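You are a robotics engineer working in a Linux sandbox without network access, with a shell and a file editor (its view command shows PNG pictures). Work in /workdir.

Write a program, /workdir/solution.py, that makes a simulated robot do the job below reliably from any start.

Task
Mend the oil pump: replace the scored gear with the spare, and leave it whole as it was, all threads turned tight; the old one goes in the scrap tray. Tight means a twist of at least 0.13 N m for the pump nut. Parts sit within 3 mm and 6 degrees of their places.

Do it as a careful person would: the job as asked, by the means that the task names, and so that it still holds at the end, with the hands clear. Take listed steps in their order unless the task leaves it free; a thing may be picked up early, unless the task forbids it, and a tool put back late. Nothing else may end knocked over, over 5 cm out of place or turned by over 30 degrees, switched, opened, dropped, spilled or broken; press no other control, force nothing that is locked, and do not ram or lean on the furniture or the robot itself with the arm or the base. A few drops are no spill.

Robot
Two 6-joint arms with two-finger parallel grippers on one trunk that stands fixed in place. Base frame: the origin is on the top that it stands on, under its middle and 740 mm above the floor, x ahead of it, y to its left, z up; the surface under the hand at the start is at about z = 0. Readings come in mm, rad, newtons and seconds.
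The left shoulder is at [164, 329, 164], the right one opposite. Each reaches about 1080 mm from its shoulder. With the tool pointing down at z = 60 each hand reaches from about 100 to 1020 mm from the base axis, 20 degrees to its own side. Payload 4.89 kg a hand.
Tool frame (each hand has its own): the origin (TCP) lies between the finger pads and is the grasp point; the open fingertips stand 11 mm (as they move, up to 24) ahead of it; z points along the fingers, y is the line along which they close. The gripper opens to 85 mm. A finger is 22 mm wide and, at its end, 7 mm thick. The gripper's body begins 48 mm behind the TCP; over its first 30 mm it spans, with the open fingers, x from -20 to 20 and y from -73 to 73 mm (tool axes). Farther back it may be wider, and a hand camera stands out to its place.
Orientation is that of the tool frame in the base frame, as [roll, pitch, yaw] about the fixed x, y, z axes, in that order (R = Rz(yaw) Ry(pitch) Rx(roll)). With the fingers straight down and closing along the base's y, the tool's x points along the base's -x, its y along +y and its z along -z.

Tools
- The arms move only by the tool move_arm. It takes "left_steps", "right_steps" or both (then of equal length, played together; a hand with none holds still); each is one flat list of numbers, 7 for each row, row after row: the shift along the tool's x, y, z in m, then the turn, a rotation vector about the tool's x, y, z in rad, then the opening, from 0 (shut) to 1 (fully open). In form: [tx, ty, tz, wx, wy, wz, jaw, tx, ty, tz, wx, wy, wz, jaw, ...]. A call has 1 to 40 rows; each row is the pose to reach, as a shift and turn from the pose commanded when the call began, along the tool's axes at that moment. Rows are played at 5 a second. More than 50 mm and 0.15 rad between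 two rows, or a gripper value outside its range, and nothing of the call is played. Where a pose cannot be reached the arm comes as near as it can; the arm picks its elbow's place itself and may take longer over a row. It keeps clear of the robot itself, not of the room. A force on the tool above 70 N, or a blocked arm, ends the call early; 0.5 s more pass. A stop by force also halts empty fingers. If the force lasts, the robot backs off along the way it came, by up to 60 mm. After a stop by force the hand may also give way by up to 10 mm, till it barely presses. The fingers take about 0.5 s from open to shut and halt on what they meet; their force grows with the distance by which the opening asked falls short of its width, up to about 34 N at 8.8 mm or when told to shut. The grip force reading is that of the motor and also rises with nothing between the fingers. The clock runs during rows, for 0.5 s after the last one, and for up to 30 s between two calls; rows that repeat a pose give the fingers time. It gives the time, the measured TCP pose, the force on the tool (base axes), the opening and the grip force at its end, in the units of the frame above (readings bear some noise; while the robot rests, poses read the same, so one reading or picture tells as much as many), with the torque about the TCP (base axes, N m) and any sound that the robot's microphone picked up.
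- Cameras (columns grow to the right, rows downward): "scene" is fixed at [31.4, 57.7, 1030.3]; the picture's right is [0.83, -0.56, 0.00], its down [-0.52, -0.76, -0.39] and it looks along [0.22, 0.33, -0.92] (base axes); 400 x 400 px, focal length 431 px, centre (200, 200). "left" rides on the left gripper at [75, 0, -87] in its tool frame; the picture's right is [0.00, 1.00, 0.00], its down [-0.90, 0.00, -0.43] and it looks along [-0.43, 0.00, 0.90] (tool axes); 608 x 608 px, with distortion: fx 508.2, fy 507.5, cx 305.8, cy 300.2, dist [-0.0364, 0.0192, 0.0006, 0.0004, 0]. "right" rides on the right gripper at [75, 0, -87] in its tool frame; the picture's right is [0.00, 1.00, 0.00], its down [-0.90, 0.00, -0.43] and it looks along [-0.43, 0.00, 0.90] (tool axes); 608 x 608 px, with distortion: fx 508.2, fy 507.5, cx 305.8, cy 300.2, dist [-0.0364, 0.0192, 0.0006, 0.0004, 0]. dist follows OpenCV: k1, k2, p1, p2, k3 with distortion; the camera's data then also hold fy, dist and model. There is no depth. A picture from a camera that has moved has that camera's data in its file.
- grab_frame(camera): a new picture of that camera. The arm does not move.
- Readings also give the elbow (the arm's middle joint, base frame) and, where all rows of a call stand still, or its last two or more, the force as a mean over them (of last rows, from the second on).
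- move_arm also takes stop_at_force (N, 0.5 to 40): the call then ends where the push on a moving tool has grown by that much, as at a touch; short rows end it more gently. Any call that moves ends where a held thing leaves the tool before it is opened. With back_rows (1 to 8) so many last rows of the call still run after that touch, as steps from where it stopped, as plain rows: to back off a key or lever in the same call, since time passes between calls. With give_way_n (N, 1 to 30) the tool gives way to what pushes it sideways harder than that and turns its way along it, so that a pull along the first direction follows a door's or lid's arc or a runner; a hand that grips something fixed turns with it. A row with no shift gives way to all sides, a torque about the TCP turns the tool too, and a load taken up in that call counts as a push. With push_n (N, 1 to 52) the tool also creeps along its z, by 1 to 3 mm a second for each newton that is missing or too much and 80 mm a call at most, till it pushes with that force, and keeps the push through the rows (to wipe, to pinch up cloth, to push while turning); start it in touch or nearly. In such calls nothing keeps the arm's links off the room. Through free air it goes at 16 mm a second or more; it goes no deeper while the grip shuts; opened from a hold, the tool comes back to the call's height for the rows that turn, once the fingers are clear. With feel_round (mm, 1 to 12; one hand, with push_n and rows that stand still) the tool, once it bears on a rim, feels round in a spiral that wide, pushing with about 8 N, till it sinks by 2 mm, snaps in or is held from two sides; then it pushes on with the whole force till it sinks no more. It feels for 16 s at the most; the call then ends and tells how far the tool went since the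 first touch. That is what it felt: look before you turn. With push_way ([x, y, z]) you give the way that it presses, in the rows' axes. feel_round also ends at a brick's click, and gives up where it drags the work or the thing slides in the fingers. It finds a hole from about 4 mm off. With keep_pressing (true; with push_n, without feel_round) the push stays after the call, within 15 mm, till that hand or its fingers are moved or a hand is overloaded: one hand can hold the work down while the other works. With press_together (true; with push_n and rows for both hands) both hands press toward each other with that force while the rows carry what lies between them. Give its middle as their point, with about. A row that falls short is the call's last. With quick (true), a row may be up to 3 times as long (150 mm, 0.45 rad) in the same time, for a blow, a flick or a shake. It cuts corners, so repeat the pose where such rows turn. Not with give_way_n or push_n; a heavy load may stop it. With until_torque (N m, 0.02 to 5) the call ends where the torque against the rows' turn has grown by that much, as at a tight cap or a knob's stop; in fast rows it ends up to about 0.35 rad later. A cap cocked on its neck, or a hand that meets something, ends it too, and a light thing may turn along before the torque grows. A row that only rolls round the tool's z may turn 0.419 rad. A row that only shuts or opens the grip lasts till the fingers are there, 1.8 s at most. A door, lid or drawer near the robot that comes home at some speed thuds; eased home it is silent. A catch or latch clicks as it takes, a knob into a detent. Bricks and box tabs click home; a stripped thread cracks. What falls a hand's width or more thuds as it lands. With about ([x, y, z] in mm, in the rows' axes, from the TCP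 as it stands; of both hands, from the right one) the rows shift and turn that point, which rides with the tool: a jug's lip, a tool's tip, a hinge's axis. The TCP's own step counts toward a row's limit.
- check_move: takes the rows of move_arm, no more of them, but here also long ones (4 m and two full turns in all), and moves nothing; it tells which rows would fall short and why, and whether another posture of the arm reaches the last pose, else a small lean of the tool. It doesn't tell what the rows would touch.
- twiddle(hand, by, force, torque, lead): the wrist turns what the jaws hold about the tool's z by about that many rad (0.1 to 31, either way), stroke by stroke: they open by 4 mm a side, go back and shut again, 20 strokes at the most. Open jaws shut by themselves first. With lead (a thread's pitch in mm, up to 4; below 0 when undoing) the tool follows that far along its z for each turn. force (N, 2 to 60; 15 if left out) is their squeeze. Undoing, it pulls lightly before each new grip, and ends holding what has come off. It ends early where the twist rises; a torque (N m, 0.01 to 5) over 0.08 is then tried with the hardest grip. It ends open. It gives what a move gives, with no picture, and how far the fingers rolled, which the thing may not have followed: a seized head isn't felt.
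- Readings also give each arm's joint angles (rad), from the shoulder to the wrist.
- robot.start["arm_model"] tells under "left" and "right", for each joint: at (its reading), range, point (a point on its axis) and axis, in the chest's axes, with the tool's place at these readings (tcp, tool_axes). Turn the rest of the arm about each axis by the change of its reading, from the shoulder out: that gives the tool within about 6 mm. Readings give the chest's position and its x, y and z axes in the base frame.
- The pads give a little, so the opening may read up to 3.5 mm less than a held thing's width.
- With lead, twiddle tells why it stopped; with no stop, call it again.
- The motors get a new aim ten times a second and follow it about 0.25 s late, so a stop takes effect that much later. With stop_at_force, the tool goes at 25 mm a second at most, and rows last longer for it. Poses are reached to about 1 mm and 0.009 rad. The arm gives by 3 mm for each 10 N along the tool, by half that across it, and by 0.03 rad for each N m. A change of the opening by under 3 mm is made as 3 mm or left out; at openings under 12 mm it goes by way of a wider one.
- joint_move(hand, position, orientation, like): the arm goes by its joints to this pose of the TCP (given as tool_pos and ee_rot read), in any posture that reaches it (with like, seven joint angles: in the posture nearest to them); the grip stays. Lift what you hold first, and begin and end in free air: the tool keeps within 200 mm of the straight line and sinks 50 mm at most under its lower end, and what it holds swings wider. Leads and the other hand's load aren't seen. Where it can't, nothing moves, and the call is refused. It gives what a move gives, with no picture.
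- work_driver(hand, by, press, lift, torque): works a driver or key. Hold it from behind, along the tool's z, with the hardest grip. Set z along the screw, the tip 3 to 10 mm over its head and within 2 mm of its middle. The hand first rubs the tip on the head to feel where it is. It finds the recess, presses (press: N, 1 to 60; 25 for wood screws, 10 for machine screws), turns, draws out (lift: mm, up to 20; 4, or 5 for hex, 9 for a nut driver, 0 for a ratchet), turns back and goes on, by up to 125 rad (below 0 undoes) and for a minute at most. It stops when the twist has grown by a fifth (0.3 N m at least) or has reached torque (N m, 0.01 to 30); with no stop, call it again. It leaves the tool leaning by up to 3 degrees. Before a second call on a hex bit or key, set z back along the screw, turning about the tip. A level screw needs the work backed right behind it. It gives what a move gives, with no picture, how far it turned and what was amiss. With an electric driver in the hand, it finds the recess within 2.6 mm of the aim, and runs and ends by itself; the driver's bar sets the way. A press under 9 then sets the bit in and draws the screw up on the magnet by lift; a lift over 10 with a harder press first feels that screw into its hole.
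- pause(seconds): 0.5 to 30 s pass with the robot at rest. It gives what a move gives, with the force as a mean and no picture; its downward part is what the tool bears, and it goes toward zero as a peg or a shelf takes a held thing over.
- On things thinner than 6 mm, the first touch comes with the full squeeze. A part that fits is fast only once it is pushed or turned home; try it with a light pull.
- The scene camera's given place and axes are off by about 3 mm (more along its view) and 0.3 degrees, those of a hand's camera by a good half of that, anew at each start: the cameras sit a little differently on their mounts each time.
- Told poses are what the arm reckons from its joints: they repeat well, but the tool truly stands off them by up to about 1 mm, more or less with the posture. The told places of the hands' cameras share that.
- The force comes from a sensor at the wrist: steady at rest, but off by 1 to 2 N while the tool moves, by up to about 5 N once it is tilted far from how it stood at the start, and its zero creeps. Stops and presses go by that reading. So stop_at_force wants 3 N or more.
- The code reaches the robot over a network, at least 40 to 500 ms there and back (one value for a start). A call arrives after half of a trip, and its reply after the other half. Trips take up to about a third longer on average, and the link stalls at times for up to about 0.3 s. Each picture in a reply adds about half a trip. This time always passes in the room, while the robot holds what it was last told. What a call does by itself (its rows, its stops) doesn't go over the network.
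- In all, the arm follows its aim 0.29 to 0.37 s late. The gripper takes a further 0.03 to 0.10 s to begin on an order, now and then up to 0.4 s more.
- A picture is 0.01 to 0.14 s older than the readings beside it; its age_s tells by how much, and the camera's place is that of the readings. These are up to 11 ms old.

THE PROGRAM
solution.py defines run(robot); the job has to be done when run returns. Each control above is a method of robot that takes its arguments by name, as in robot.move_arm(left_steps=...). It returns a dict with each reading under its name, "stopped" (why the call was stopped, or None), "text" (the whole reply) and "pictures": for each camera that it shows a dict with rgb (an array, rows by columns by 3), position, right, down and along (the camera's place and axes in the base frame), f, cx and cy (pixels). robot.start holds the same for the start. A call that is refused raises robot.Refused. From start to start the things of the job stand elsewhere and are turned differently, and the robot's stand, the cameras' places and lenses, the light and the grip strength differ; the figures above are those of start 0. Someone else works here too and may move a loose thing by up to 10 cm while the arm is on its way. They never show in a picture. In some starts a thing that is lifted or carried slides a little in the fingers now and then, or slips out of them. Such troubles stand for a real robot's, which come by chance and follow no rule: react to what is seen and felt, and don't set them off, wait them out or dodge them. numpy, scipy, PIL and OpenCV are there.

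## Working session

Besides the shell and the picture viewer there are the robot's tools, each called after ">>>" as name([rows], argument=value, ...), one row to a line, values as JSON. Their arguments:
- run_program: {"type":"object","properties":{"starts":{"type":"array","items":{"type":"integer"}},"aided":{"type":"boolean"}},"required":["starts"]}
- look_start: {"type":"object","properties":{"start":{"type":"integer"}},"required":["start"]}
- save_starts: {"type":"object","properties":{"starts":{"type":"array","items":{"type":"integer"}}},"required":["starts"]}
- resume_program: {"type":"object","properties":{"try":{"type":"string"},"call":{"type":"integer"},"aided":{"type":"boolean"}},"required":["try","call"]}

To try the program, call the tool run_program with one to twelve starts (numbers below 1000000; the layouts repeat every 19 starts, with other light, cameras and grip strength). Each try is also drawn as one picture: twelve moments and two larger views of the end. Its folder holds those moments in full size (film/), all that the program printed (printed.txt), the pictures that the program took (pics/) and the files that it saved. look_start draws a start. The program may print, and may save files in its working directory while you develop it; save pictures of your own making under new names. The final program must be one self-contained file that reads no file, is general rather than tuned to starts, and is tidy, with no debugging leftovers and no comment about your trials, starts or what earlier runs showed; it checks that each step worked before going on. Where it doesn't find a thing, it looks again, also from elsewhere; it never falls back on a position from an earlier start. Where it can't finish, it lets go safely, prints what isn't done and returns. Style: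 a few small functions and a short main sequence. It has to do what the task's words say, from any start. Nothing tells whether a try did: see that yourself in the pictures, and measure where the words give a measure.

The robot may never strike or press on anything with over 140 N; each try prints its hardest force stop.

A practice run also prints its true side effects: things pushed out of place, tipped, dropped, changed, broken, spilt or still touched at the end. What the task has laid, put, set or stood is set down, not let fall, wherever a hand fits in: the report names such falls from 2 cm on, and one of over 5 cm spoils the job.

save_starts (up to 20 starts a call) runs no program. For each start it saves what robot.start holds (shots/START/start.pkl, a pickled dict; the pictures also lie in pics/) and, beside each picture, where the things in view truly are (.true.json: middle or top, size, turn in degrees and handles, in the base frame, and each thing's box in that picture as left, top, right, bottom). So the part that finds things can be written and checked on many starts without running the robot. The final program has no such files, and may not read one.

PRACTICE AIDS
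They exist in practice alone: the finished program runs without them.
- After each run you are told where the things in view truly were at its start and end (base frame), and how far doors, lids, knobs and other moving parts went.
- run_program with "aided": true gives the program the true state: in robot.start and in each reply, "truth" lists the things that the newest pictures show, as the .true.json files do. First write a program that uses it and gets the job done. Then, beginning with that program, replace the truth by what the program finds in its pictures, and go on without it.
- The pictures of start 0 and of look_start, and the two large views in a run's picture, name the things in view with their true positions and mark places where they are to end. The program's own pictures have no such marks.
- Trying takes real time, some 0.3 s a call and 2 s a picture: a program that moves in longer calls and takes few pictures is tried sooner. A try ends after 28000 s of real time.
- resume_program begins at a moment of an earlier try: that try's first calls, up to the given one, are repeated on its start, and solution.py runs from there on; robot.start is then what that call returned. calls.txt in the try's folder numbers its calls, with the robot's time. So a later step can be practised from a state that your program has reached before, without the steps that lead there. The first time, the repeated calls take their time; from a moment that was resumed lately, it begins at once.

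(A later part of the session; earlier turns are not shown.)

View /tmp/m.png

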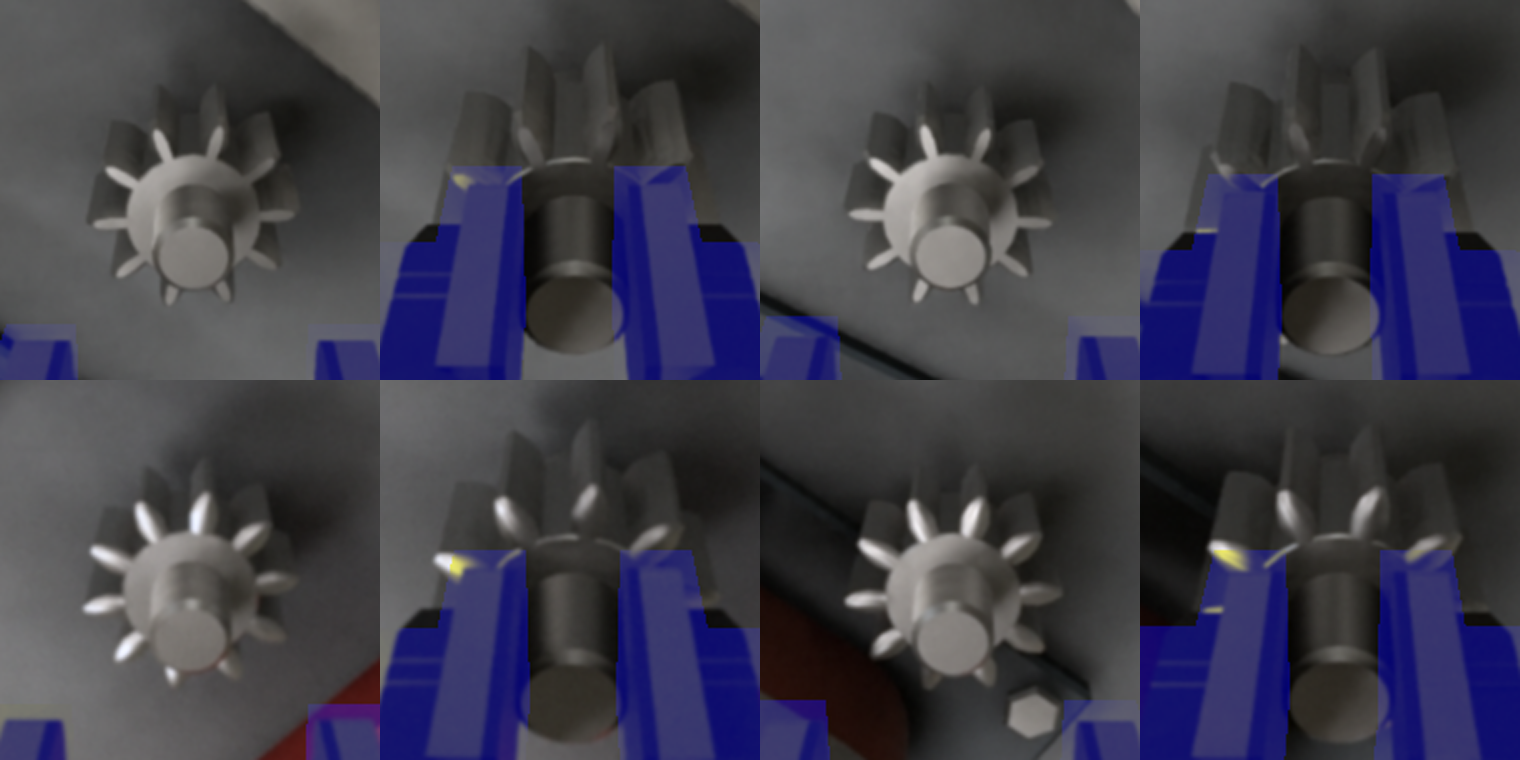

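```bash
cd /workdir && ls && wc -l src/*.py dev/hook.py && cat /tmp/o1.txt | head -80
```

```text
dev
pics
runs
shots
solution.py
src
start0
   76 src/a_head.py
  146 src/b_parts.py
  194 src/c_vision.py
  159 src/d_hand.py
  143 src/e_bench.py
  291 src/f_work.py
  282 src/g_steps.py
   70 dev/hook.py
 1361 total
021_start19 433.3 up 1.04 down 1.00 slides 0.37 -0.33 diff -0.71
021_start20 491.0 up 0.90 down 0.82 slides 0.43 -0.35 diff -0.78
021_start21 446.3 up 1.02 down 1.02 slides 0.41 -0.27 diff -0.68
021_start22 534.4 up 0.91 down 0.90 slides 0.35 -0.33 diff -0.68
021_start22 616.1 up 0.89 down 0.87 slides 0.35 -0.23 diff -0.58
021_start22 646.3 up 0.80 down 0.82 slides 0.65 -0.30 diff -0.94
021_start23 440.5 up 1.01 down 0.98 slides 0.33 -0.30 diff -0.63
021_start24 471.8 up 0.87 down 0.88 slides 0.49 -0.20 diff -0.69
021_start25 508.3 up 0.95 down 0.96 slides -0.02 0.04 diff 0.05
021_start25 596.2 up 0.81 down 0.87 slides -0.05 0.16 diff 0.21
021_start25 644.1 up 0.77 down 0.80 slides -0.06 0.02 diff 0.08
021_start26 425.1 up 0.92 down 0.96 slides 0.37 -0.34 diff -0.71
021_start27 443.6 up 0.98 down 0.95 slides 0.46 -0.19 diff -0.64
021_start28 424.2 up 1.05 down 1.00 slides 0.21 -0.30 diff -0.51
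021_start29 432.1 up 1.08 down 1.02 slides 0.36 -0.25 diff -0.61
021_start30 465.9 up 0.92 down 0.93 slides 0.27 -0.17 diff -0.44
```

```bash
cd /workdir && cat src/a_head.py src/b_parts.py src/c_vision.py
```

```text
"""Mend the gear oil pump: swap the scored gear for the spare and close the pump again.

Lengths are in mm and poses are 4 x 4 matrices in the base frame. The right hand does the work.
Parts are found by laying their edge models over the pictures of that hand's camera.
"""
from contextlib import suppress
from dataclasses import dataclass
from itertools import product

import cv2
import numpy as np
from numpy.lib.stride_tricks import sliding_window_view
from scipy import ndimage
from scipy.optimize import least_squares
from scipy.spatial.transform import Rotation

PI = np.pi
inv, norm = np.linalg.inv, np.linalg.norm


class Failed(Exception):
    """A step did not work."""


class OutOfReach(Failed):
    """The arm fell short of a pose."""


# ---------------------------------------------------------------- poses

def shift(x=0.0, y=0.0, z=0.0):
    pose = np.eye(4)
    pose[:3, 3] = x, y, z
    return pose


def turn(x=0.0, y=0.0, z=0.0):
    return turned(Rotation.from_rotvec([x, y, z]))


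def turned(rotation):
    pose = np.eye(4)
    pose[:3, :3] = rotation.as_matrix()
    return pose


def nudge(six):
    return shift(*six[:3]) @ turn(*six[3:])


def apply(pose, points):
    return np.asarray(points) @ pose[:3, :3].T + pose[:3, 3]


def place_of(pose):
    return pose[:3, 3].copy()


def heading(pose):
    return np.arctan2(pose[1, 0], pose[0, 0])


def tilt(pose):
    return np.arccos(np.clip(pose[2, 2], -1, 1))


def wrap(angle, period=2 * PI):
    return (angle + period / 2) % period - period / 2


def score_of(hit):
    return hit[0]


def upright(pose):
    return shift(*place_of(pose)) @ turn(z=heading(pose))


# ---------------------------------------------------------------- the parts' shapes

def polygon(radius, corners, x, y, phase):
    angles = (np.arange(corners) + phase) * 2 * PI / corners
    return np.c_[x + radius * np.cos(angles), y + radius * np.sin(angles)]


def rounded(length, width, radius):
    """A rectangle with round corners."""
    outline = []
    for k, (sx, sy) in enumerate([(1, 1), (-1, 1), (-1, -1), (1, -1)]):
        for angle in (k + np.linspace(0, 1, 7 if radius else 1)) * PI / 2:
            outline.append((sx * (length / 2 - radius) + radius * np.cos(angle),
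                            sy * (width / 2 - radius) + radius * np.sin(angle)))
    return np.array(outline)


def toothed(slim=0.0):
    """The outline of a gear, with a tooth along x."""
    flank = np.array([(12.1, 1.8), (14.8, 2.3), (17.2, 1.7), (19.5, 0.5)]) * (1, 1 - slim)
    tooth = np.vstack([flank * (1, -1), flank[::-1]])
    return np.vstack([tooth @ turn(z=k * TOOTH)[:2, :2].T for k in range(10)])


def lathe(profile, corners=32, x=0.0, y=0.0, phase=0.0):
    return [(polygon(radius, corners, x, y, phase), z) for radius, z in profile]


def prism(outline, low, high):
    return [(outline, low), (outline, high)]


def outward(outline):
    sides = np.roll(outline, -1, 0) - outline
    return sides[:, ::-1] * (1, -1) / norm(sides, axis=1)[:, None]


def rim_edges(piece, spacing):
    """Rows of point, tangent and twice the outward direction, round each outline of a piece."""
    for outline, z in piece:
        lengths = norm(np.roll(outline, -1, 0) - outline, axis=1)
        ends, normals = np.cumsum(lengths), outward(outline)
        for s in np.arange(spacing / 2, ends[-1], spacing):
            k = np.searchsorted(ends, s)
            along = normals[k, ::-1] * (-1, 1)
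            yield [*(outline[k] + along * (s - ends[k] + lengths[k])), z, *along, 0, *normals[k], *normals[k]]


def side_edges(piece, spacing):
    """Rows of point, tangent and both faces' outward directions, up each corner of a piece."""
    for (below, z0), (above, z1) in zip(piece, piece[1:]):
        normals = outward(below)
        for k in range(len(below)):
            line = np.r_[above[k] - below[k], z1 - z0]
            for s in np.arange(spacing / 2, z1 - z0 - 0.5, spacing) / (z1 - z0):
                yield [*(np.r_[below[k], z0] + s * line), *line / norm(line),
                       *normals[k - 1], *normals[k]]


class Shape:
    """Edges and solid of a thing made of pieces and holes, each a stack of (outline, height)."""
    GRAIN = 0.8

    def __init__(self, pieces, holes=(), spacing=2.0):
        corners = np.vstack([np.c_[o, np.full(len(o), z)] for piece in pieces for o, z in piece])
        self.height, self.radius = corners[:, 2].max(), np.hypot(*corners[:, :2].T).max()
        self.low = corners.min(0) - 3
        self.size = np.ceil((corners.max(0) + 3 - self.low) / self.GRAIN).astype(int)
        self.solid = np.zeros(self.size[::-1], np.uint8)
        edges = []
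        for piece, filled in [(piece, 1) for piece in pieces] + [(hole, 0) for hole in holes]:
            self.fill(piece, filled)
            rows = np.array([*rim_edges(piece, spacing), *side_edges(piece, spacing)])
            edges.append(np.c_[rows[:, :6], rows[:, 6:] * (2 * filled - 1)])
        self.points, self.tangents, self.left, self.right = np.split(np.vstack(edges), [3, 6, 8], axis=1)
        bend = (self.left * self.right).sum(1)
        self.smooth = (bend > 0.6) & (np.abs(self.tangents[:, 2]) > 0.1)
        self.clear = self.points + np.c_[0.45 * (self.left + self.right), np.zeros(len(bend))]
        self.cloud = np.vstack([np.argwhere(self.solid[::3, ::3, ::3])[:, ::-1] * 3 * self.GRAIN + self.low,
                                self.points])
        self.core = ndimage.binary_erosion(self.solid, iterations=3)
        self.fringe = ndimage.binary_dilation(self.solid, iterations=2)

    def fill(self, piece, filled):
        heights = self.low[2] + np.arange(self.size[2]) * self.GRAIN
        for (below, z0), (above, z1) in zip(piece, piece[1:]):
            for k in np.flatnonzero((heights >= z0) & (heights < z1)):
                outline = below + (above - below) * (heights[k] - z0) / (z1 - z0)
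                cells = np.round((outline - self.low[:2]) / self.GRAIN * 16).astype(np.int32)
                cv2.fillPoly(self.solid[k], [cells], filled, shift=4)

    def cells(self, points):
        cells = ((points - self.low) / self.GRAIN + 0.5).astype(int).clip(0, self.size - 1)
        return cells[..., 2], cells[..., 1], cells[..., 0]

    def hides(self, points, eye):
        """Whether the solid stands between these points and the eye, all in its own frame."""
        rays = eye - points
        rays /= norm(rays, axis=1)[:, None]
        steps = np.r_[np.arange(1.5, 24, 1.0), np.arange(24, 2 * self.radius + self.height, 2.5)]
        return self.solid[self.cells(points[:, None] + rays[:, None] * steps[:, None])].any(1)

    def shown_from(self, eye, every=1):
        """The numbers of the edge points that show from the eye; smooth corners show only in profile."""
        rays = (eye - self.points)[:, :2]
        profile = (rays * self.left).sum(1) * (rays * self.right).sum(1) <= 0
        shown = np.flatnonzero(profile | ~self.smooth)[::every]
        return shown[~self.hides(self.clear[shown], eye)]


TOOTH, FLAT, PITCH = 2 * PI / 10, 2 * PI / 6, 1.5
STUD_X, SHAFT_X = 60.0, 16.0
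GEAR_Z, PLATE_Z, NUT_Z, THREAD_Z, STUD_Z = 29.8, 71.0, 82.7, 91.8, 100.5

GEAR_PIECES = [lathe([(5.8, 0), (6.9, 1.1), (6.9, 56.9), (5.8, 58)]),
               [(toothed(0.7), 15.8), (toothed(), 16.7), (toothed(), 40.3)]]
GEAR = Shape(GEAR_PIECES, spacing=1.5)
SHAFT, TEETH = (Shape([piece], spacing=1.0) for piece in GEAR_PIECES)
NUT = Shape([lathe([(10.4, 0), (10.4, 1.9)]), lathe([(9.8, 1.9), (9.8, 14.2), (8.9, 15)], 6, phase=0.5)],
            [lathe([(5.7, 0), (5.7, 15.1)])], spacing=1.2)
PLATE = Shape([[(rounded(150, 56, 24), 0), (rounded(150, 56, 24), 10.7), (rounded(148, 54, 23), 12)]]
              + [lathe([(12, 12), (12, 20.1), (10.5, 21.7)], x=x) for x in (-SHAFT_X, SHAFT_X)],
              [lathe([(5.6, 0), (5.6, 12)], x=x) for x in (-STUD_X, STUD_X)])
BODY = Shape([prism(rounded(200.4, 100.4, 0), 0, 5.8), prism(rounded(150, 56, 24), 5.8, PLATE_Z)]
             + [lathe([(6.2, 5.8), (6.2, 11.5)], 6, x, y) for x in (-90, 90) for y in (-40, 40)]
             + [lathe([(5, PLATE_Z), (5, STUD_Z - 1.3), (3.8, STUD_Z)], x=x) for x in (-STUD_X, STUD_X)],
             [lathe([(radius, low), (radius, high)], x=x) for x in (-SHAFT_X, SHAFT_X)
              for radius, low, high in ((20.5, 45, PLATE_Z), (7.2, 28, 45))], spacing=3.0)
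TRAY = Shape([prism(rounded(109, 109, 0), 0, 26)], [prism(rounded(103, 103, 0), 3.6, 26)], spacing=4.0)
PORTS = Shape([lathe([(11, 0), (11, 96)], 12)])

# Where fingers can pinch a part however it lies: the middle of the pinch, its line and its width.
PINCHES = {
    GEAR: [((0, 0, 28), (*line, 0), 39) for line in polygon(1, 20, 0, 0, 0)[:10]] + [((0, 0, 29), (0, 0, 1), 58)]
          + [((0, 0, 52), (*line, 0), 14) for line in polygon(1, 12, 0, 0, 0)[:6]],
    NUT: [((0, 0, 8), (*line, 0), 19) for line in polygon(1, 12, 0, 0, 0)[:6]] + [((0, 0, 7.5), (0, 0, 1), 15)],
    PLATE: [((x, 0, 6), (0, 1, 0), 56) for x in (-45, -25, 0, 25, 45)] + [((0, 0, 17), (1, 0, 0), 56)]
           + [((x, y, 6), (0, 0, 1), 12) for x in (-42, 42) for y in (-16, 16)]}
# The tilt from which a part comes to stand when it is let go.
RIGHTS_ITSELF = {GEAR: 0.1, NUT: 0.6, PLATE: 1.1}
# How well its edges commonly agree with a picture of it.
CLARITY = {GEAR: 0.57, NUT: 0.74, PLATE: 0.82, TRAY: 0.8}
# The tilts at which a fallen part comes to rest.
FALLEN = {GEAR: (0.9, PI / 2, 2.16), NUT: (1.72, PI), PLATE: (PI,), TRAY: ()}


# ---------------------------------------------------------------- pictures

BRASS, RUST, RED, GREY = (46, 12, 0.35, 1), (20, 12, 0.4, 1), (2, 12, 0.4, 1), (0, 180, 0, 0.3)
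SIGHT = (-0.54, 0, 0.84)  # from the hand's camera to a thing in the fingers, in the tool frame


def fingertip(width):
    """How far the fingers stand ahead of the TCP at this opening."""
    return np.interp(width, [17, 25, 40, 60, 85], [24, 23.6, 22.4, 18.5, 10.7])


def finger_blocks(width):
    """Corners of convex blocks, in the tool frame, that enclose the fingers and their links."""
    half, tip = width / 2, fingertip(width)
    pad = [(11.5, y, z) for y in (half - 0.8, half + 8) for z in (tip + 0.7, tip - 40)]
    link = [(9, half + 15, tip - 13), (9, half, tip - 13), (14, half, tip - 40), (14, half + 20, tip - 36),
            (15, half + 45, -48), (20, max(half - 30, 0), -62), (20, 75, -62)]
    return [np.vstack([np.multiply(block, (x, y, 1)) for x in (-1, 1)]) for block in (pad, link) for y in (-1, 1)]


class View:
    """A picture of the hand's camera, freed of distortion and colour cast, with its place."""

    def __init__(self, picture, tool, width, mount, white=None):
        self.lens = np.array([[picture["f"], 0, picture["cx"]], [0, picture["fy"], picture["cy"]], [0, 0, 1]])
        axes = np.c_[picture["right"], picture["down"], picture["along"]]
        self.pose = shift(*picture["position"]) @ turn(*Rotation.from_matrix(axes).as_rotvec()) @ mount
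        rgb = cv2.undistort(picture["rgb"], self.lens, np.array(picture["dist"]))
        self.tool, self.size = tool, np.array(rgb.shape[1::-1])
        self.open = np.pad(np.ones(self.size[::-1] - 10, np.uint8), 5)
        for block in finger_blocks(width):
            outline = cv2.convexHull(self.project(apply(tool, block)).round().astype(np.int32))
            cv2.fillConvexPoly(self.open, outline, 0)
        self.white = np.median(rgb[self.open > 0], axis=0) if white is None else white
        self.image = cv2.GaussianBlur((rgb * (100 / self.white)).astype(np.float32), (0, 0), 0.7)
        self.grains = {}

    def project(self, points, pose=None):
        rays = apply(inv(self.pose if pose is None else pose), points) @ self.lens.T
        return rays[..., :2] / np.maximum(rays[..., 2:], 1)

    def ground(self, pixel, z):
        """The point at this height that a pixel shows."""
        ray = self.pose[:3, :3] @ inv(self.lens) @ np.r_[pixel, 1]
        return place_of(self.pose) + ray * (z - self.pose[2, 3]) / ray[2]

    def sees(self, pixels):
        cells = pixels.round().astype(int).clip(0, self.size - 1)
        return self.open[cells[..., 1], cells[..., 0]] > 0

    def tinted(self, tint):
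        """Where the picture has a tint: hue, its tolerance, least and greatest saturation."""
        hue, saturation, _ = cv2.split(cv2.cvtColor(cv2.blur(self.image, (3, 3)), cv2.COLOR_RGB2HSV))
        return (np.abs(wrap(hue - tint[0], 360)) <= tint[1]) & (saturation >= tint[2]) & (saturation <= tint[3])

    def bare(self):
        """Where the picture shows the bare bench: wide stretches of smooth grey."""
        smooth = cv2.GaussianBlur(self.image, (0, 0), 1.2)
        mean = smooth.mean(2)
        plain = (np.hypot(*np.gradient(mean)) < 0.018 * mean + 0.4) & (np.ptp(smooth, axis=2) < 0.13 * mean)
        plain = ndimage.binary_opening(plain & (mean > 40) & (self.open > 0), iterations=2)
        labels = ndimage.label(plain)[0]
        return plain & (np.bincount(labels.ravel())[labels] > 0.025 * plain.size)

    def grain(self, scale, tint):
        """Edges near a tint as complex numbers of twice their normal's angle, near 1 in size where clear."""
        if (scale, tint) not in self.grains:
            image, near = (cv2.resize(layer.astype(np.float32), None, fx=scale, fy=scale,
                                      interpolation=cv2.INTER_AREA) for layer in (self.image, self.tinted(tint)))
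            slope = cv2.Sobel(image, -1, 1, 0) + 1j * cv2.Sobel(image, -1, 0, 1)
            square = ndimage.gaussian_filter((slope ** 2).sum(2), 0.8)
            power = ndimage.gaussian_filter((np.abs(slope) ** 2).sum(2), 0.8)
            gate = cv2.dilate(near, np.ones((7, 7))) * cv2.resize(self.open, near.shape[::-1])
            self.grains[scale, tint] = (square * gate / (power + 4 * np.median(power) + 60)).astype(np.complex64)
        return self.grains[scale, tint]

    def edges(self, shape, pose, others=(), every=1):
        """A shape's edge points that face the camera: their places, pixels, normals and lengths there."""
        eye = place_of(self.pose)
        shown = shape.shown_from(apply(inv(pose), eye), every)
        for other, place in others:
            if place is not pose and norm((place - pose)[:2, 3]) < shape.radius + other.radius + 60:
                shown = shown[~other.hides(apply(inv(place) @ pose, shape.clear[shown]), apply(inv(place), eye))]
        points = apply(pose, shape.points[shown])
        pixels = self.project(points)
        along = self.project(apply(pose, shape.points[shown] + 0.1 * shape.tangents[shown])) - pixels
        lengths = norm(along, axis=1) + 1e-9
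        return points, pixels, along[:, ::-1] * (1, -1) / lengths[:, None], lengths

    def match(self, shape, pose, others, reach):
        """For each edge point that shows, the picture's edge nearby: points, pixels, normals, weights."""
        points, pixels, normals, _ = self.edges(shape, pose, others)
        seen = self.sees(pixels)
        points, pixels, normals = points[seen], pixels[seen], normals[seen]
        if not seen.any():
            return points, pixels, normals, np.zeros(0)
        steps, profile = np.arange(-reach - 1, reach + 1.01, 0.5), 0
        for aside in (-1, 0, 1):
            line = (pixels + aside * normals[:, ::-1] * (1, -1))[:, None] + steps[:, None] * normals[:, None]
            profile = profile + cv2.remap(self.image, line.astype(np.float32), None, cv2.INTER_CUBIC) / 3
        slope = norm(profile[:, 2:] - profile[:, :-2], axis=2)
        peak = (slope[:, 1:-1] >= slope[:, :-2]) & (slope[:, 1:-1] > slope[:, 2:])
        best = (peak * np.sqrt(slope[:, 1:-1]) * np.exp(-(steps[2:-2] / reach) ** 2)).argmax(1)
        before, top, after = (slope[np.arange(len(points)), best + k] for k in range(3))
        offset = steps[best + 2] + 0.25 * (before - after) / np.minimum(before - 2 * top + after, -1e-6)
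        weights = (top >= np.maximum(before, after)) * (top > 3) * top / (top + 8)
        return points, pixels + offset.clip(-reach, reach)[:, None] * normals, normals, weights

    def agreement(self, shape, pose, tint, others=()):
        """How well a shape's edges follow those of the picture: 0 by chance, 1 at best."""
        _, pixels, normals, lengths = self.edges(shape, pose, others)
        seen = self.sees(pixels)
        cells = pixels[seen].round().astype(int)
        accord = (self.grain(1, tint)[cells[:, 1], cells[:, 0]] * (normals[seen] @ (1, -1j)) ** 2).real
        return accord @ lengths[seen] / max(lengths[seen].sum(), 0.4 * lengths.sum(), 1e-6)


def fit(views, things, give, others=(), axes=np.eye(4), loose_mount=False, reaches=(6, 4, 2.5, 2)):
    """The motion that lays things, as (shape, pose), on the pictures, and that of the camera on its mount.

    give tells how far they may be off along and about the axes, in mm and rad.
    """
    frame = axes.copy()
    frame[:3, 3] = middle_of(*things[0])
    give = np.r_[give, [2, 2, 2, 0.004, 0.004, 0.004] if loose_mount else np.zeros(6)]
    free, told = np.eye(12)[give > 0] * give, [view.pose for view in views]

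    def motions(x):
        return frame @ nudge((x @ free)[:6]) @ inv(frame), nudge((x @ free)[6:])

    def misses(x, found, soft):
        motion, mount = motions(x)
        gaps = np.concatenate([((view.project(apply(motion, points), pose @ mount) - pixels) * normals).sum(1) * weights
                               for view, pose, points, pixels, normals, weights in found])
        return np.r_[np.sign(gaps) * soft * np.sqrt(np.log1p((gaps / soft) ** 2)), x]

    x = np.zeros(len(free))
    for reach in reaches:
        motion, found = motions(x)[0], []
        moved = [(shape, motion @ pose) for shape, pose in things]
        for view, pose in zip(views, told):
            for thing in moved:
                points, *rest = view.match(*thing, [*moved, *others], reach)
                found.append((view, pose, apply(inv(motion), points), *rest))
        x = least_squares(misses, x, args=(found, reach / 4), max_nfev=20).x
        for view, pose in zip(views, told):
            view.pose = pose @ motions(x)[1]
    return motions(x)


def middle_of(shape, pose):
    return apply(pose, (0, 0, shape.height / 2))


def probe(view, shape, pose, windows, scale):
    """Slide a shape across a window of the picture; gives the best score and the pose there."""
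    points, pixels, normals, lengths = view.edges(shape, pose, every=1 + len(shape.points) // 700)
    reach = windows.shape[-1] // 2
    cells = ((pixels + 0.5) * scale - 0.5).round().astype(int) + reach + 1
    cells = cells.clip(0, np.array(windows.shape[1::-1]) - 1)
    weights = (lengths * (normals @ (1, -1j)) ** 2 / lengths.sum()).astype(np.complex64)
    scores = np.tensordot(weights, windows[cells[:, 1], cells[:, 0]], 1).real
    step = (np.array(np.unravel_index(scores.argmax(), scores.shape))[::-1] - reach) / scale
    centre = lengths @ points / lengths.sum()
    return scores.max(), shift(*(view.ground(view.project(centre) + step, centre[2]) - centre)) @ pose


def search(view, shape, tint, rests, allowed, count=4):
    """The likeliest poses of a shape in a picture, among rests shifted to where allowed(pose) holds."""
    if not rests:
        return []
    z = middle_of(shape, rests[0])[2]
    distance = norm(view.ground(view.size / 2, z) - place_of(view.pose))
    scale = min(1, round(24 * distance / view.lens[0, 0] / shape.radius, 2))
    grain = view.grain(scale, tint)
    wide, narrow = (sliding_window_view(np.pad(grain, 2 * reach + 1), (2 * reach + 1,) * 2) for reach in (18, 5))
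    busy = cv2.dilate(cv2.blur(np.abs(grain), (30, 30)), np.ones((36, 36))) > 0.12
    found = []
    for row in range(14, grain.shape[0], 32):
        for column in range(14, grain.shape[1], 32):
            tile = shift(*view.ground(np.array([column, row]) / scale, z)[:2])
            if busy[row, column] and allowed(tile @ rests[0], 24 * distance / view.lens[0, 0] / scale):
                found += [probe(view, shape, tile @ rest, wide, scale) for rest in rests]
    distinct = []
    for _, pose in sorted(found, key=score_of, reverse=True):
        middle = middle_of(shape, pose)
        if len(distinct) < 2 * count and allowed(pose, 0) and all(
                norm(middle - other) > 0.6 * shape.radius for other in distinct):
            distinct.append(middle)
    found = [max((probe(view, shape, shift(*middle[:2]) @ rest, narrow, scale) for rest in rests),
                 key=score_of) for middle in distinct]
    return sorted(found, key=score_of, reverse=True)[:count]
```

```bash
cd /workdir && cat src/d_hand.py src/e_bench.py
```

```text
# ---------------------------------------------------------------- the arm

OPEN, SHUT, GAP = 85.0, 0.0, 17.0
DOWN = turn(y=PI)
Z, YAW = np.eye(6)[2:4]
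BASES = {"left": np.array([60.0, 420.0]), "right": np.array([60.0, -420.0])}


def pose_of(stance):
    """A stance is x, y, z, yaw, lean and tip of the tool; with no lean and tip the fingers point down."""
    return shift(*stance[:3]) @ turned(Rotation.from_euler("ZYX", stance[3:])) @ DOWN


def stance_of(pose, near):
    """The stance of a tool pose, with its yaw within half a turn of near."""
    yaw, lean, tip = Rotation.from_matrix((pose @ DOWN)[:3, :3]).as_euler("ZYX")
    return np.r_[place_of(pose), near + wrap(yaw - near), lean, tip]


def backed(stance, distance):
    """The stance drawn back along the fingers."""
    return np.r_[apply(pose_of(stance), (0, 0, -distance)), stance[3:]]


def raised(stance, height):
    return np.r_[stance[:2], max(stance[2], height), stance[3:]]


def rows_along(way, step, swing):
    """The stances that follow the first of a way, at most a step and a swing apart."""
    rows = []
    for start, end in zip(way, way[1:]):
        count = max(1, norm((end - start)[:3]) / step, np.abs(end - start)[3:].sum() / swing)
        rows += list(np.linspace(start, end, int(np.ceil(count)) + 1)[1:])
    return rows


def arch(heights):
    """The numbers of the heights at which a string drawn taut over them bends or ends."""
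    corners = [0]
    while corners[-1] < len(heights) - 1:
        rises = heights[corners[-1] + 1:] - heights[corners[-1]] - 0.3
        corners.append(corners[-1] + 1 + (rises / np.arange(1, len(rises) + 1)).argmax())
    return corners


def hand_points(width):
    """Points all through pads, links, body, camera, side box and flange, in the tool frame."""
    half, tip = width / 2, fingertip(width)
    boxes = [((-11, 11), (half + 1, half + 7), (tip - 38, tip)), ((-9, 9), (half + 7, half + 15), (tip - 38, tip - 14)),
             ((-15, 15), (half + 7, half + 29), (-48, tip - 40)), ((-20, 20), (0, 73), (-82, -48)),
             ((55, 91), (0, 24), (-112, -79)), ((91, 102), (0, 24), (-108, -96)), ((-58, -20), (0, 22), (-120, -78)),
             ((-42, 42), (0, 42), (-104, -98)), ((-45, 45), (0, 45), (-170, -165))]
    points = np.array([point for box in boxes for point in product(
        *(np.linspace(low, high, 2 + int((high - low) / 10)) for low, high in box))])
    return np.vstack([points, points * (1, -1, 1)])


def wrist_joints(pose):
    """The middles of the three housings of the right arm's wrist, from the hand inward."""
    outer = apply(pose, (0, 0, -242))
    arm = outer[:2] - BASES["right"]
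    plane = np.arctan2(arm[1], arm[0]) - np.arcsin(min(133 / norm(arm), 1))
    across = np.array([-np.sin(plane), np.cos(plane), 0])
    link = np.cross(across, pose[:3, 2])
    inner = outer + 100 * link / norm(link)
    return outer, inner, inner - 127 * across


def arm_points(pose, carried):
    """Points under the wrist, with those that the tool carries."""
    return np.vstack([apply(pose, carried), [joint + (x, y, -55) for joint in wrist_joints(pose)
                                             for x, y in product((-45, 0, 45), repeat=2)]])


def stretch(pose):
    """How far the right arm has to reach beyond what it does with ease."""
    return max(norm(wrist_joints(pose)[2] - np.r_[BASES["right"], 164]) - 740, 0)


class Hand:
    """One arm: where it is, where it was told to be, and what it carries."""

    def __init__(self, robot, side):
        self.robot, self.side = robot, side
        self.read(robot.start)
        self.aim, self.jaw = self.stance, OPEN
        self.held = self.grip = self.sighted = self.white = None
        self.mount = np.eye(4)

    def read(self, reply):
        joints = reply[self.side + "_joint angles"]
        self.pose = shift(*reply[self.side + "_tool_pos"]) @ turned(
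            Rotation.from_euler("xyz", reply[self.side + "_ee_rot"]))
        self.stance = stance_of(self.pose, joints[0] - joints[6])
        self.mid_yaw = joints[0]
        self.width = reply[self.side + "_gripper_width"]
        self.push = reply[self.side + "_force"][2]
        self.stopped = reply["stopped"] or ""

    def rows(self, stances):
        steps = [inv(pose_of(self.aim)) @ pose_of(stance) for stance in stances]
        return {self.side + "_steps": [
            float(value) for step in steps
            for value in (*step[:3, 3] / 1000, *Rotation.from_matrix(step[:3, :3]).as_rotvec(), self.jaw / OPEN)]}

    def reaches(self, *way):
        """Whether the arm can go through these stances."""
        return "short" not in self.robot.check_move(**self.rows(rows_along([self.aim, *way], 120, 0.6)[:40]))["text"]

    def go(self, *way, step=42, swing=0.14, **stops):
        """Move through these stances; tells whether one of the stops asked for ended the move."""
        stances = rows_along([self.aim, *way], step, swing)
        for k in range(0, len(stances), 40):
            reply = self.robot.move_arm(**self.rows(stances[k:k + 40]), **stops)
            self.read(reply)
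            short = "out of reach" in reply["text"]
            self.aim = self.stance if self.stopped or short else stances[k:k + 40][-1]
            if self.held and ("left the tool" in self.stopped or self.width < 6):
                lost, self.held = self.held, None
                raise Failed(f"the {lost.name} slipped out of the fingers")
            if self.stopped and not (stops and "asked" in self.stopped):
                raise Failed("the arm was " + self.stopped)
            if short:
                raise OutOfReach("the arm does not reach there")
            if self.stopped:
                return True
        return False

    def set_jaw(self, jaw):
        self.jaw = jaw
        self.go(self.aim, self.aim)

    def let_go(self, gap=GAP):
        self.held = None
        self.set_jaw(min(self.width + gap, OPEN))

    def twiddle(self, **options):
        self.held = None
        self.read(self.robot.twiddle(hand=self.side, **options))
        self.aim, self.jaw = self.stance, self.width

    def look(self):
        """Take a picture; the hand has to be at rest in free air."""
        reply = self.robot.grab_frame(camera=self.side)
        view = View(reply["pictures"][self.side], self.pose, self.width, self.mount, self.white)
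        self.aim, self.white = self.stance, view.white
        return view


def park(hand):
    """Swing the left arm out to its side, away from the work."""
    base = BASES["left"]
    arm = hand.aim[:2] - base
    start = np.arctan2(arm[1], arm[0])
    hand.go(*[np.r_[base + radius * np.array([np.cos(angle), np.sin(angle)]), 420, hand.aim[3] + angle - start, 0, 0]
              for radius, angle in np.linspace((norm(arm), start), (560, 2.1), 13)])


# ---------------------------------------------------------------- what is known of the bench

@dataclass(eq=False)
class Part:
    name: str
    shape: Shape
    tint: tuple
    period: float = 2 * PI  # the turn about its axis after which it looks the same
    grasp_z: float = 0.0    # the TCP's height over its foot when it is held
    width: float = 0.0      # its width between the fingers
    pose: np.ndarray = None

    def middle(self):
        return middle_of(self.shape, self.pose)

    def moved(self, pose, motion):
        """The pose after a motion about the part's middle."""
        middle = shift(*middle_of(self.shape, pose))
        return middle @ motion @ inv(middle) @ pose

    def spins(self, pose):
        """The pose, turned about the part's axis in every way that looks different."""
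        count = round(self.period / 0.1)
        return [pose @ turn(z=wrap(k * self.period / count, self.period)) for k in range(count)]

    def grasps(self):
        """Tool poses, in the part's frame, that hold it from above along its axis."""
        first, step = {PLATE: (0, PI), NUT: (PI / 2, FLAT), GEAR: (0, PI / 12)}[self.shape]
        return [shift(z=self.grasp_z) @ turn(z=first + yaw) @ DOWN for yaw in np.arange(0, 2 * PI - 0.01, step)]

    def rests(self, z, tilts):
        """Its poses on a level of this height at these tilts, with its middle over the origin."""
        rests = []
        for slope in tilts:
            pose = turn(y=slope) @ turn(z=TOOTH / 2 * (self.shape is GEAR)) @ shift(z=-self.shape.height / 2)
            pose = shift(z=z - apply(pose, self.shape.points)[:, 2].min()) @ pose
            rests += self.spins(pose) if slope in (0, PI) else [turn(z=k * PI / 24) @ pose for k in range(48)]
        return rests


class Bench:
    """The parts, and maps of where the bench is bare and how high things stand on it."""
    CELL, CORNER, SIZE = 3.0, np.array([-150.0, -450.0]), np.array([300, 360])

    def __init__(self):
        self.body, self.ports = Part("pump", BODY, GREY), Part("ports", PORTS, BRASS)
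        self.tray = Part("scrap tray", TRAY, RED, PI / 2)
        self.plate = Part("end plate", PLATE, GREY, PI, 21.5, 56)
        self.nuts = [Part(name, NUT, BRASS, FLAT, 28.3, 17) for name in ("first nut", "second nut")]
        self.drive, self.scored, self.spare = (Part(name, GEAR, tint, TOOTH, 68, 14) for name, tint in (
            ("drive gear", GREY), ("scored gear", RUST), ("spare gear", GREY)))
        self.parts = [self.body, self.ports, self.tray, self.plate, *self.nuts, self.drive, self.scored, self.spare]
        self.places = np.moveaxis(np.indices(self.SIZE), 0, 2) * self.CELL + self.CORNER
        self.bare = np.zeros(self.SIZE, bool)

    def seat(self, x, z):
        """A pose on the pump's long axis."""
        return self.body.pose @ shift(x, 0, z)

    def cells(self, points):
        cells = np.round((points[..., :2] - self.CORNER) / self.CELL).astype(int).clip(0, self.SIZE - 1)
        return cells[..., 0], cells[..., 1]

    def things(self, *without):
        return [(part.shape, part.pose) for part in self.parts if part.pose is not None and part not in without]

    def note_bare(self, views):
        pixels = [view.project(np.dstack([self.places, np.zeros(self.SIZE)])) for view in views]
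        for view, spots in zip(views, pixels):
            self.bare &= ~view.sees(spots)
        for view, spots in zip(views, pixels):
            self.bare |= cv2.remap(view.bare().astype(np.uint8), spots.astype(np.float32), None, cv2.INTER_NEAREST) > 0

    def heights(self, *without):
        """How high the known parts stand."""
        heights = np.zeros(self.SIZE)
        for shape, pose in self.things(*without):
            cloud = apply(pose, shape.cloud)
            np.maximum.at(heights, self.cells(cloud), cloud[:, 2])
        return ndimage.grey_closing(heights, 2)

    def explained(self):
        """Where the bench is bare or a known part stands."""
        return self.bare | ndimage.maximum_filter(self.heights() > 0, 7)

    def dangers(self, *without):
        """Heights to keep over: known parts and unknown things, which are taken to be tall, with a margin."""
        depth = ndimage.distance_transform_edt(~self.explained()) * self.CELL
        unknown = np.where(depth > self.CELL, (20 + 2 * depth).clip(85, 270), 0)
        return ndimage.maximum_filter(np.maximum(self.heights(*without), unknown), 5)

    def roominess(self, span):
        return ndimage.uniform_filter(self.explained().astype(float), int(span / self.CELL))

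    def hiding_places(self, part, z):
        """A test of whether the part can lie somewhere on the level of this height."""
        heights = self.heights(part)
        likely = (np.abs(heights - z) < 24) & (~self.bare | (heights > 0))
        likely &= self.roominess(2 * part.shape.radius + 80) > 0.55
        distance = ndimage.distance_transform_edt(~likely) * self.CELL if likely.any() else np.full(self.SIZE, np.inf)
        return lambda pose, slack: distance[self.cells(middle_of(part.shape, pose))] <= slack + 5

    def likelihood(self, part, pose):
        """0 if the bench or another part is in the way of this pose, 1 if one of them bears it, else a little less."""
        cloud, others = apply(pose, part.shape.cloud), self.things(part)
        insides = [(shape, shape.cells(apply(inv(place), cloud))) for shape, place in others]
        if cloud[:, 2].min() < -3 or any(shape.core[cells].mean() > 0.04 for shape, cells in insides):
            return 0
        return 1 if cloud[:, 2].min() < 2 or any(shape.fringe[cells].any() for shape, cells in insides) else 0.85

    def is_twin(self, part, pose, view):
        """Whether the picture shows another part of the same shape where it would show this one."""
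        eye = place_of(view.pose)
        ray = middle_of(part.shape, pose) - eye
        return any(shape is part.shape and norm(np.cross(middle_of(shape, place) - eye, ray)) < 13 * norm(ray)
                   for shape, place in self.things(part))

    def free_spots(self, part):
        """Upright poses on the bare bench with room round the part, the handiest first.

        Small parts keep off the pump's sides, where the plate passes.
        """
        room = ndimage.distance_transform_edt(ndimage.binary_closing(self.bare) & (self.heights(part) == 0)) * self.CELL
        crowding = 1 - self.roominess(2 * part.shape.radius + 170)
        centres = self.places[::4, ::4][room[::4, ::4] > 35]
        costs = norm(centres - part.middle()[:2], axis=1) + 600 * crowding[self.cells(centres)]
        costs += 2 * np.maximum(np.abs(norm(centres - BASES["right"], axis=1) - 530) - 170, 0)
        if part is not self.plate:
            costs += 100 * (np.abs((centres - self.body.pose[:2, 3]) @ self.body.pose[:2, 0]) < 115)
        spots = []
        for swing in (0, PI / 2):
            turning = turn(z=heading(self.body.pose) + swing)
            outline = apply(turning, part.shape.points[::8])[:, :2]
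            lack = np.maximum(35 - room[self.cells(centres[:, None] + outline)].min(1), 0)
            spots += [(cost + 40 * swing, shift(*centre) @ turning)
                      for cost, centre in zip((costs + 12 * lack)[lack < 18], centres[lack < 18])]
        distinct = []
        for _, spot in sorted(spots, key=score_of):
            if len(distinct) < 12 and all(norm(place_of(spot - other)) > 30 for other in distinct):
                distinct.append(spot)
        return distinct
```

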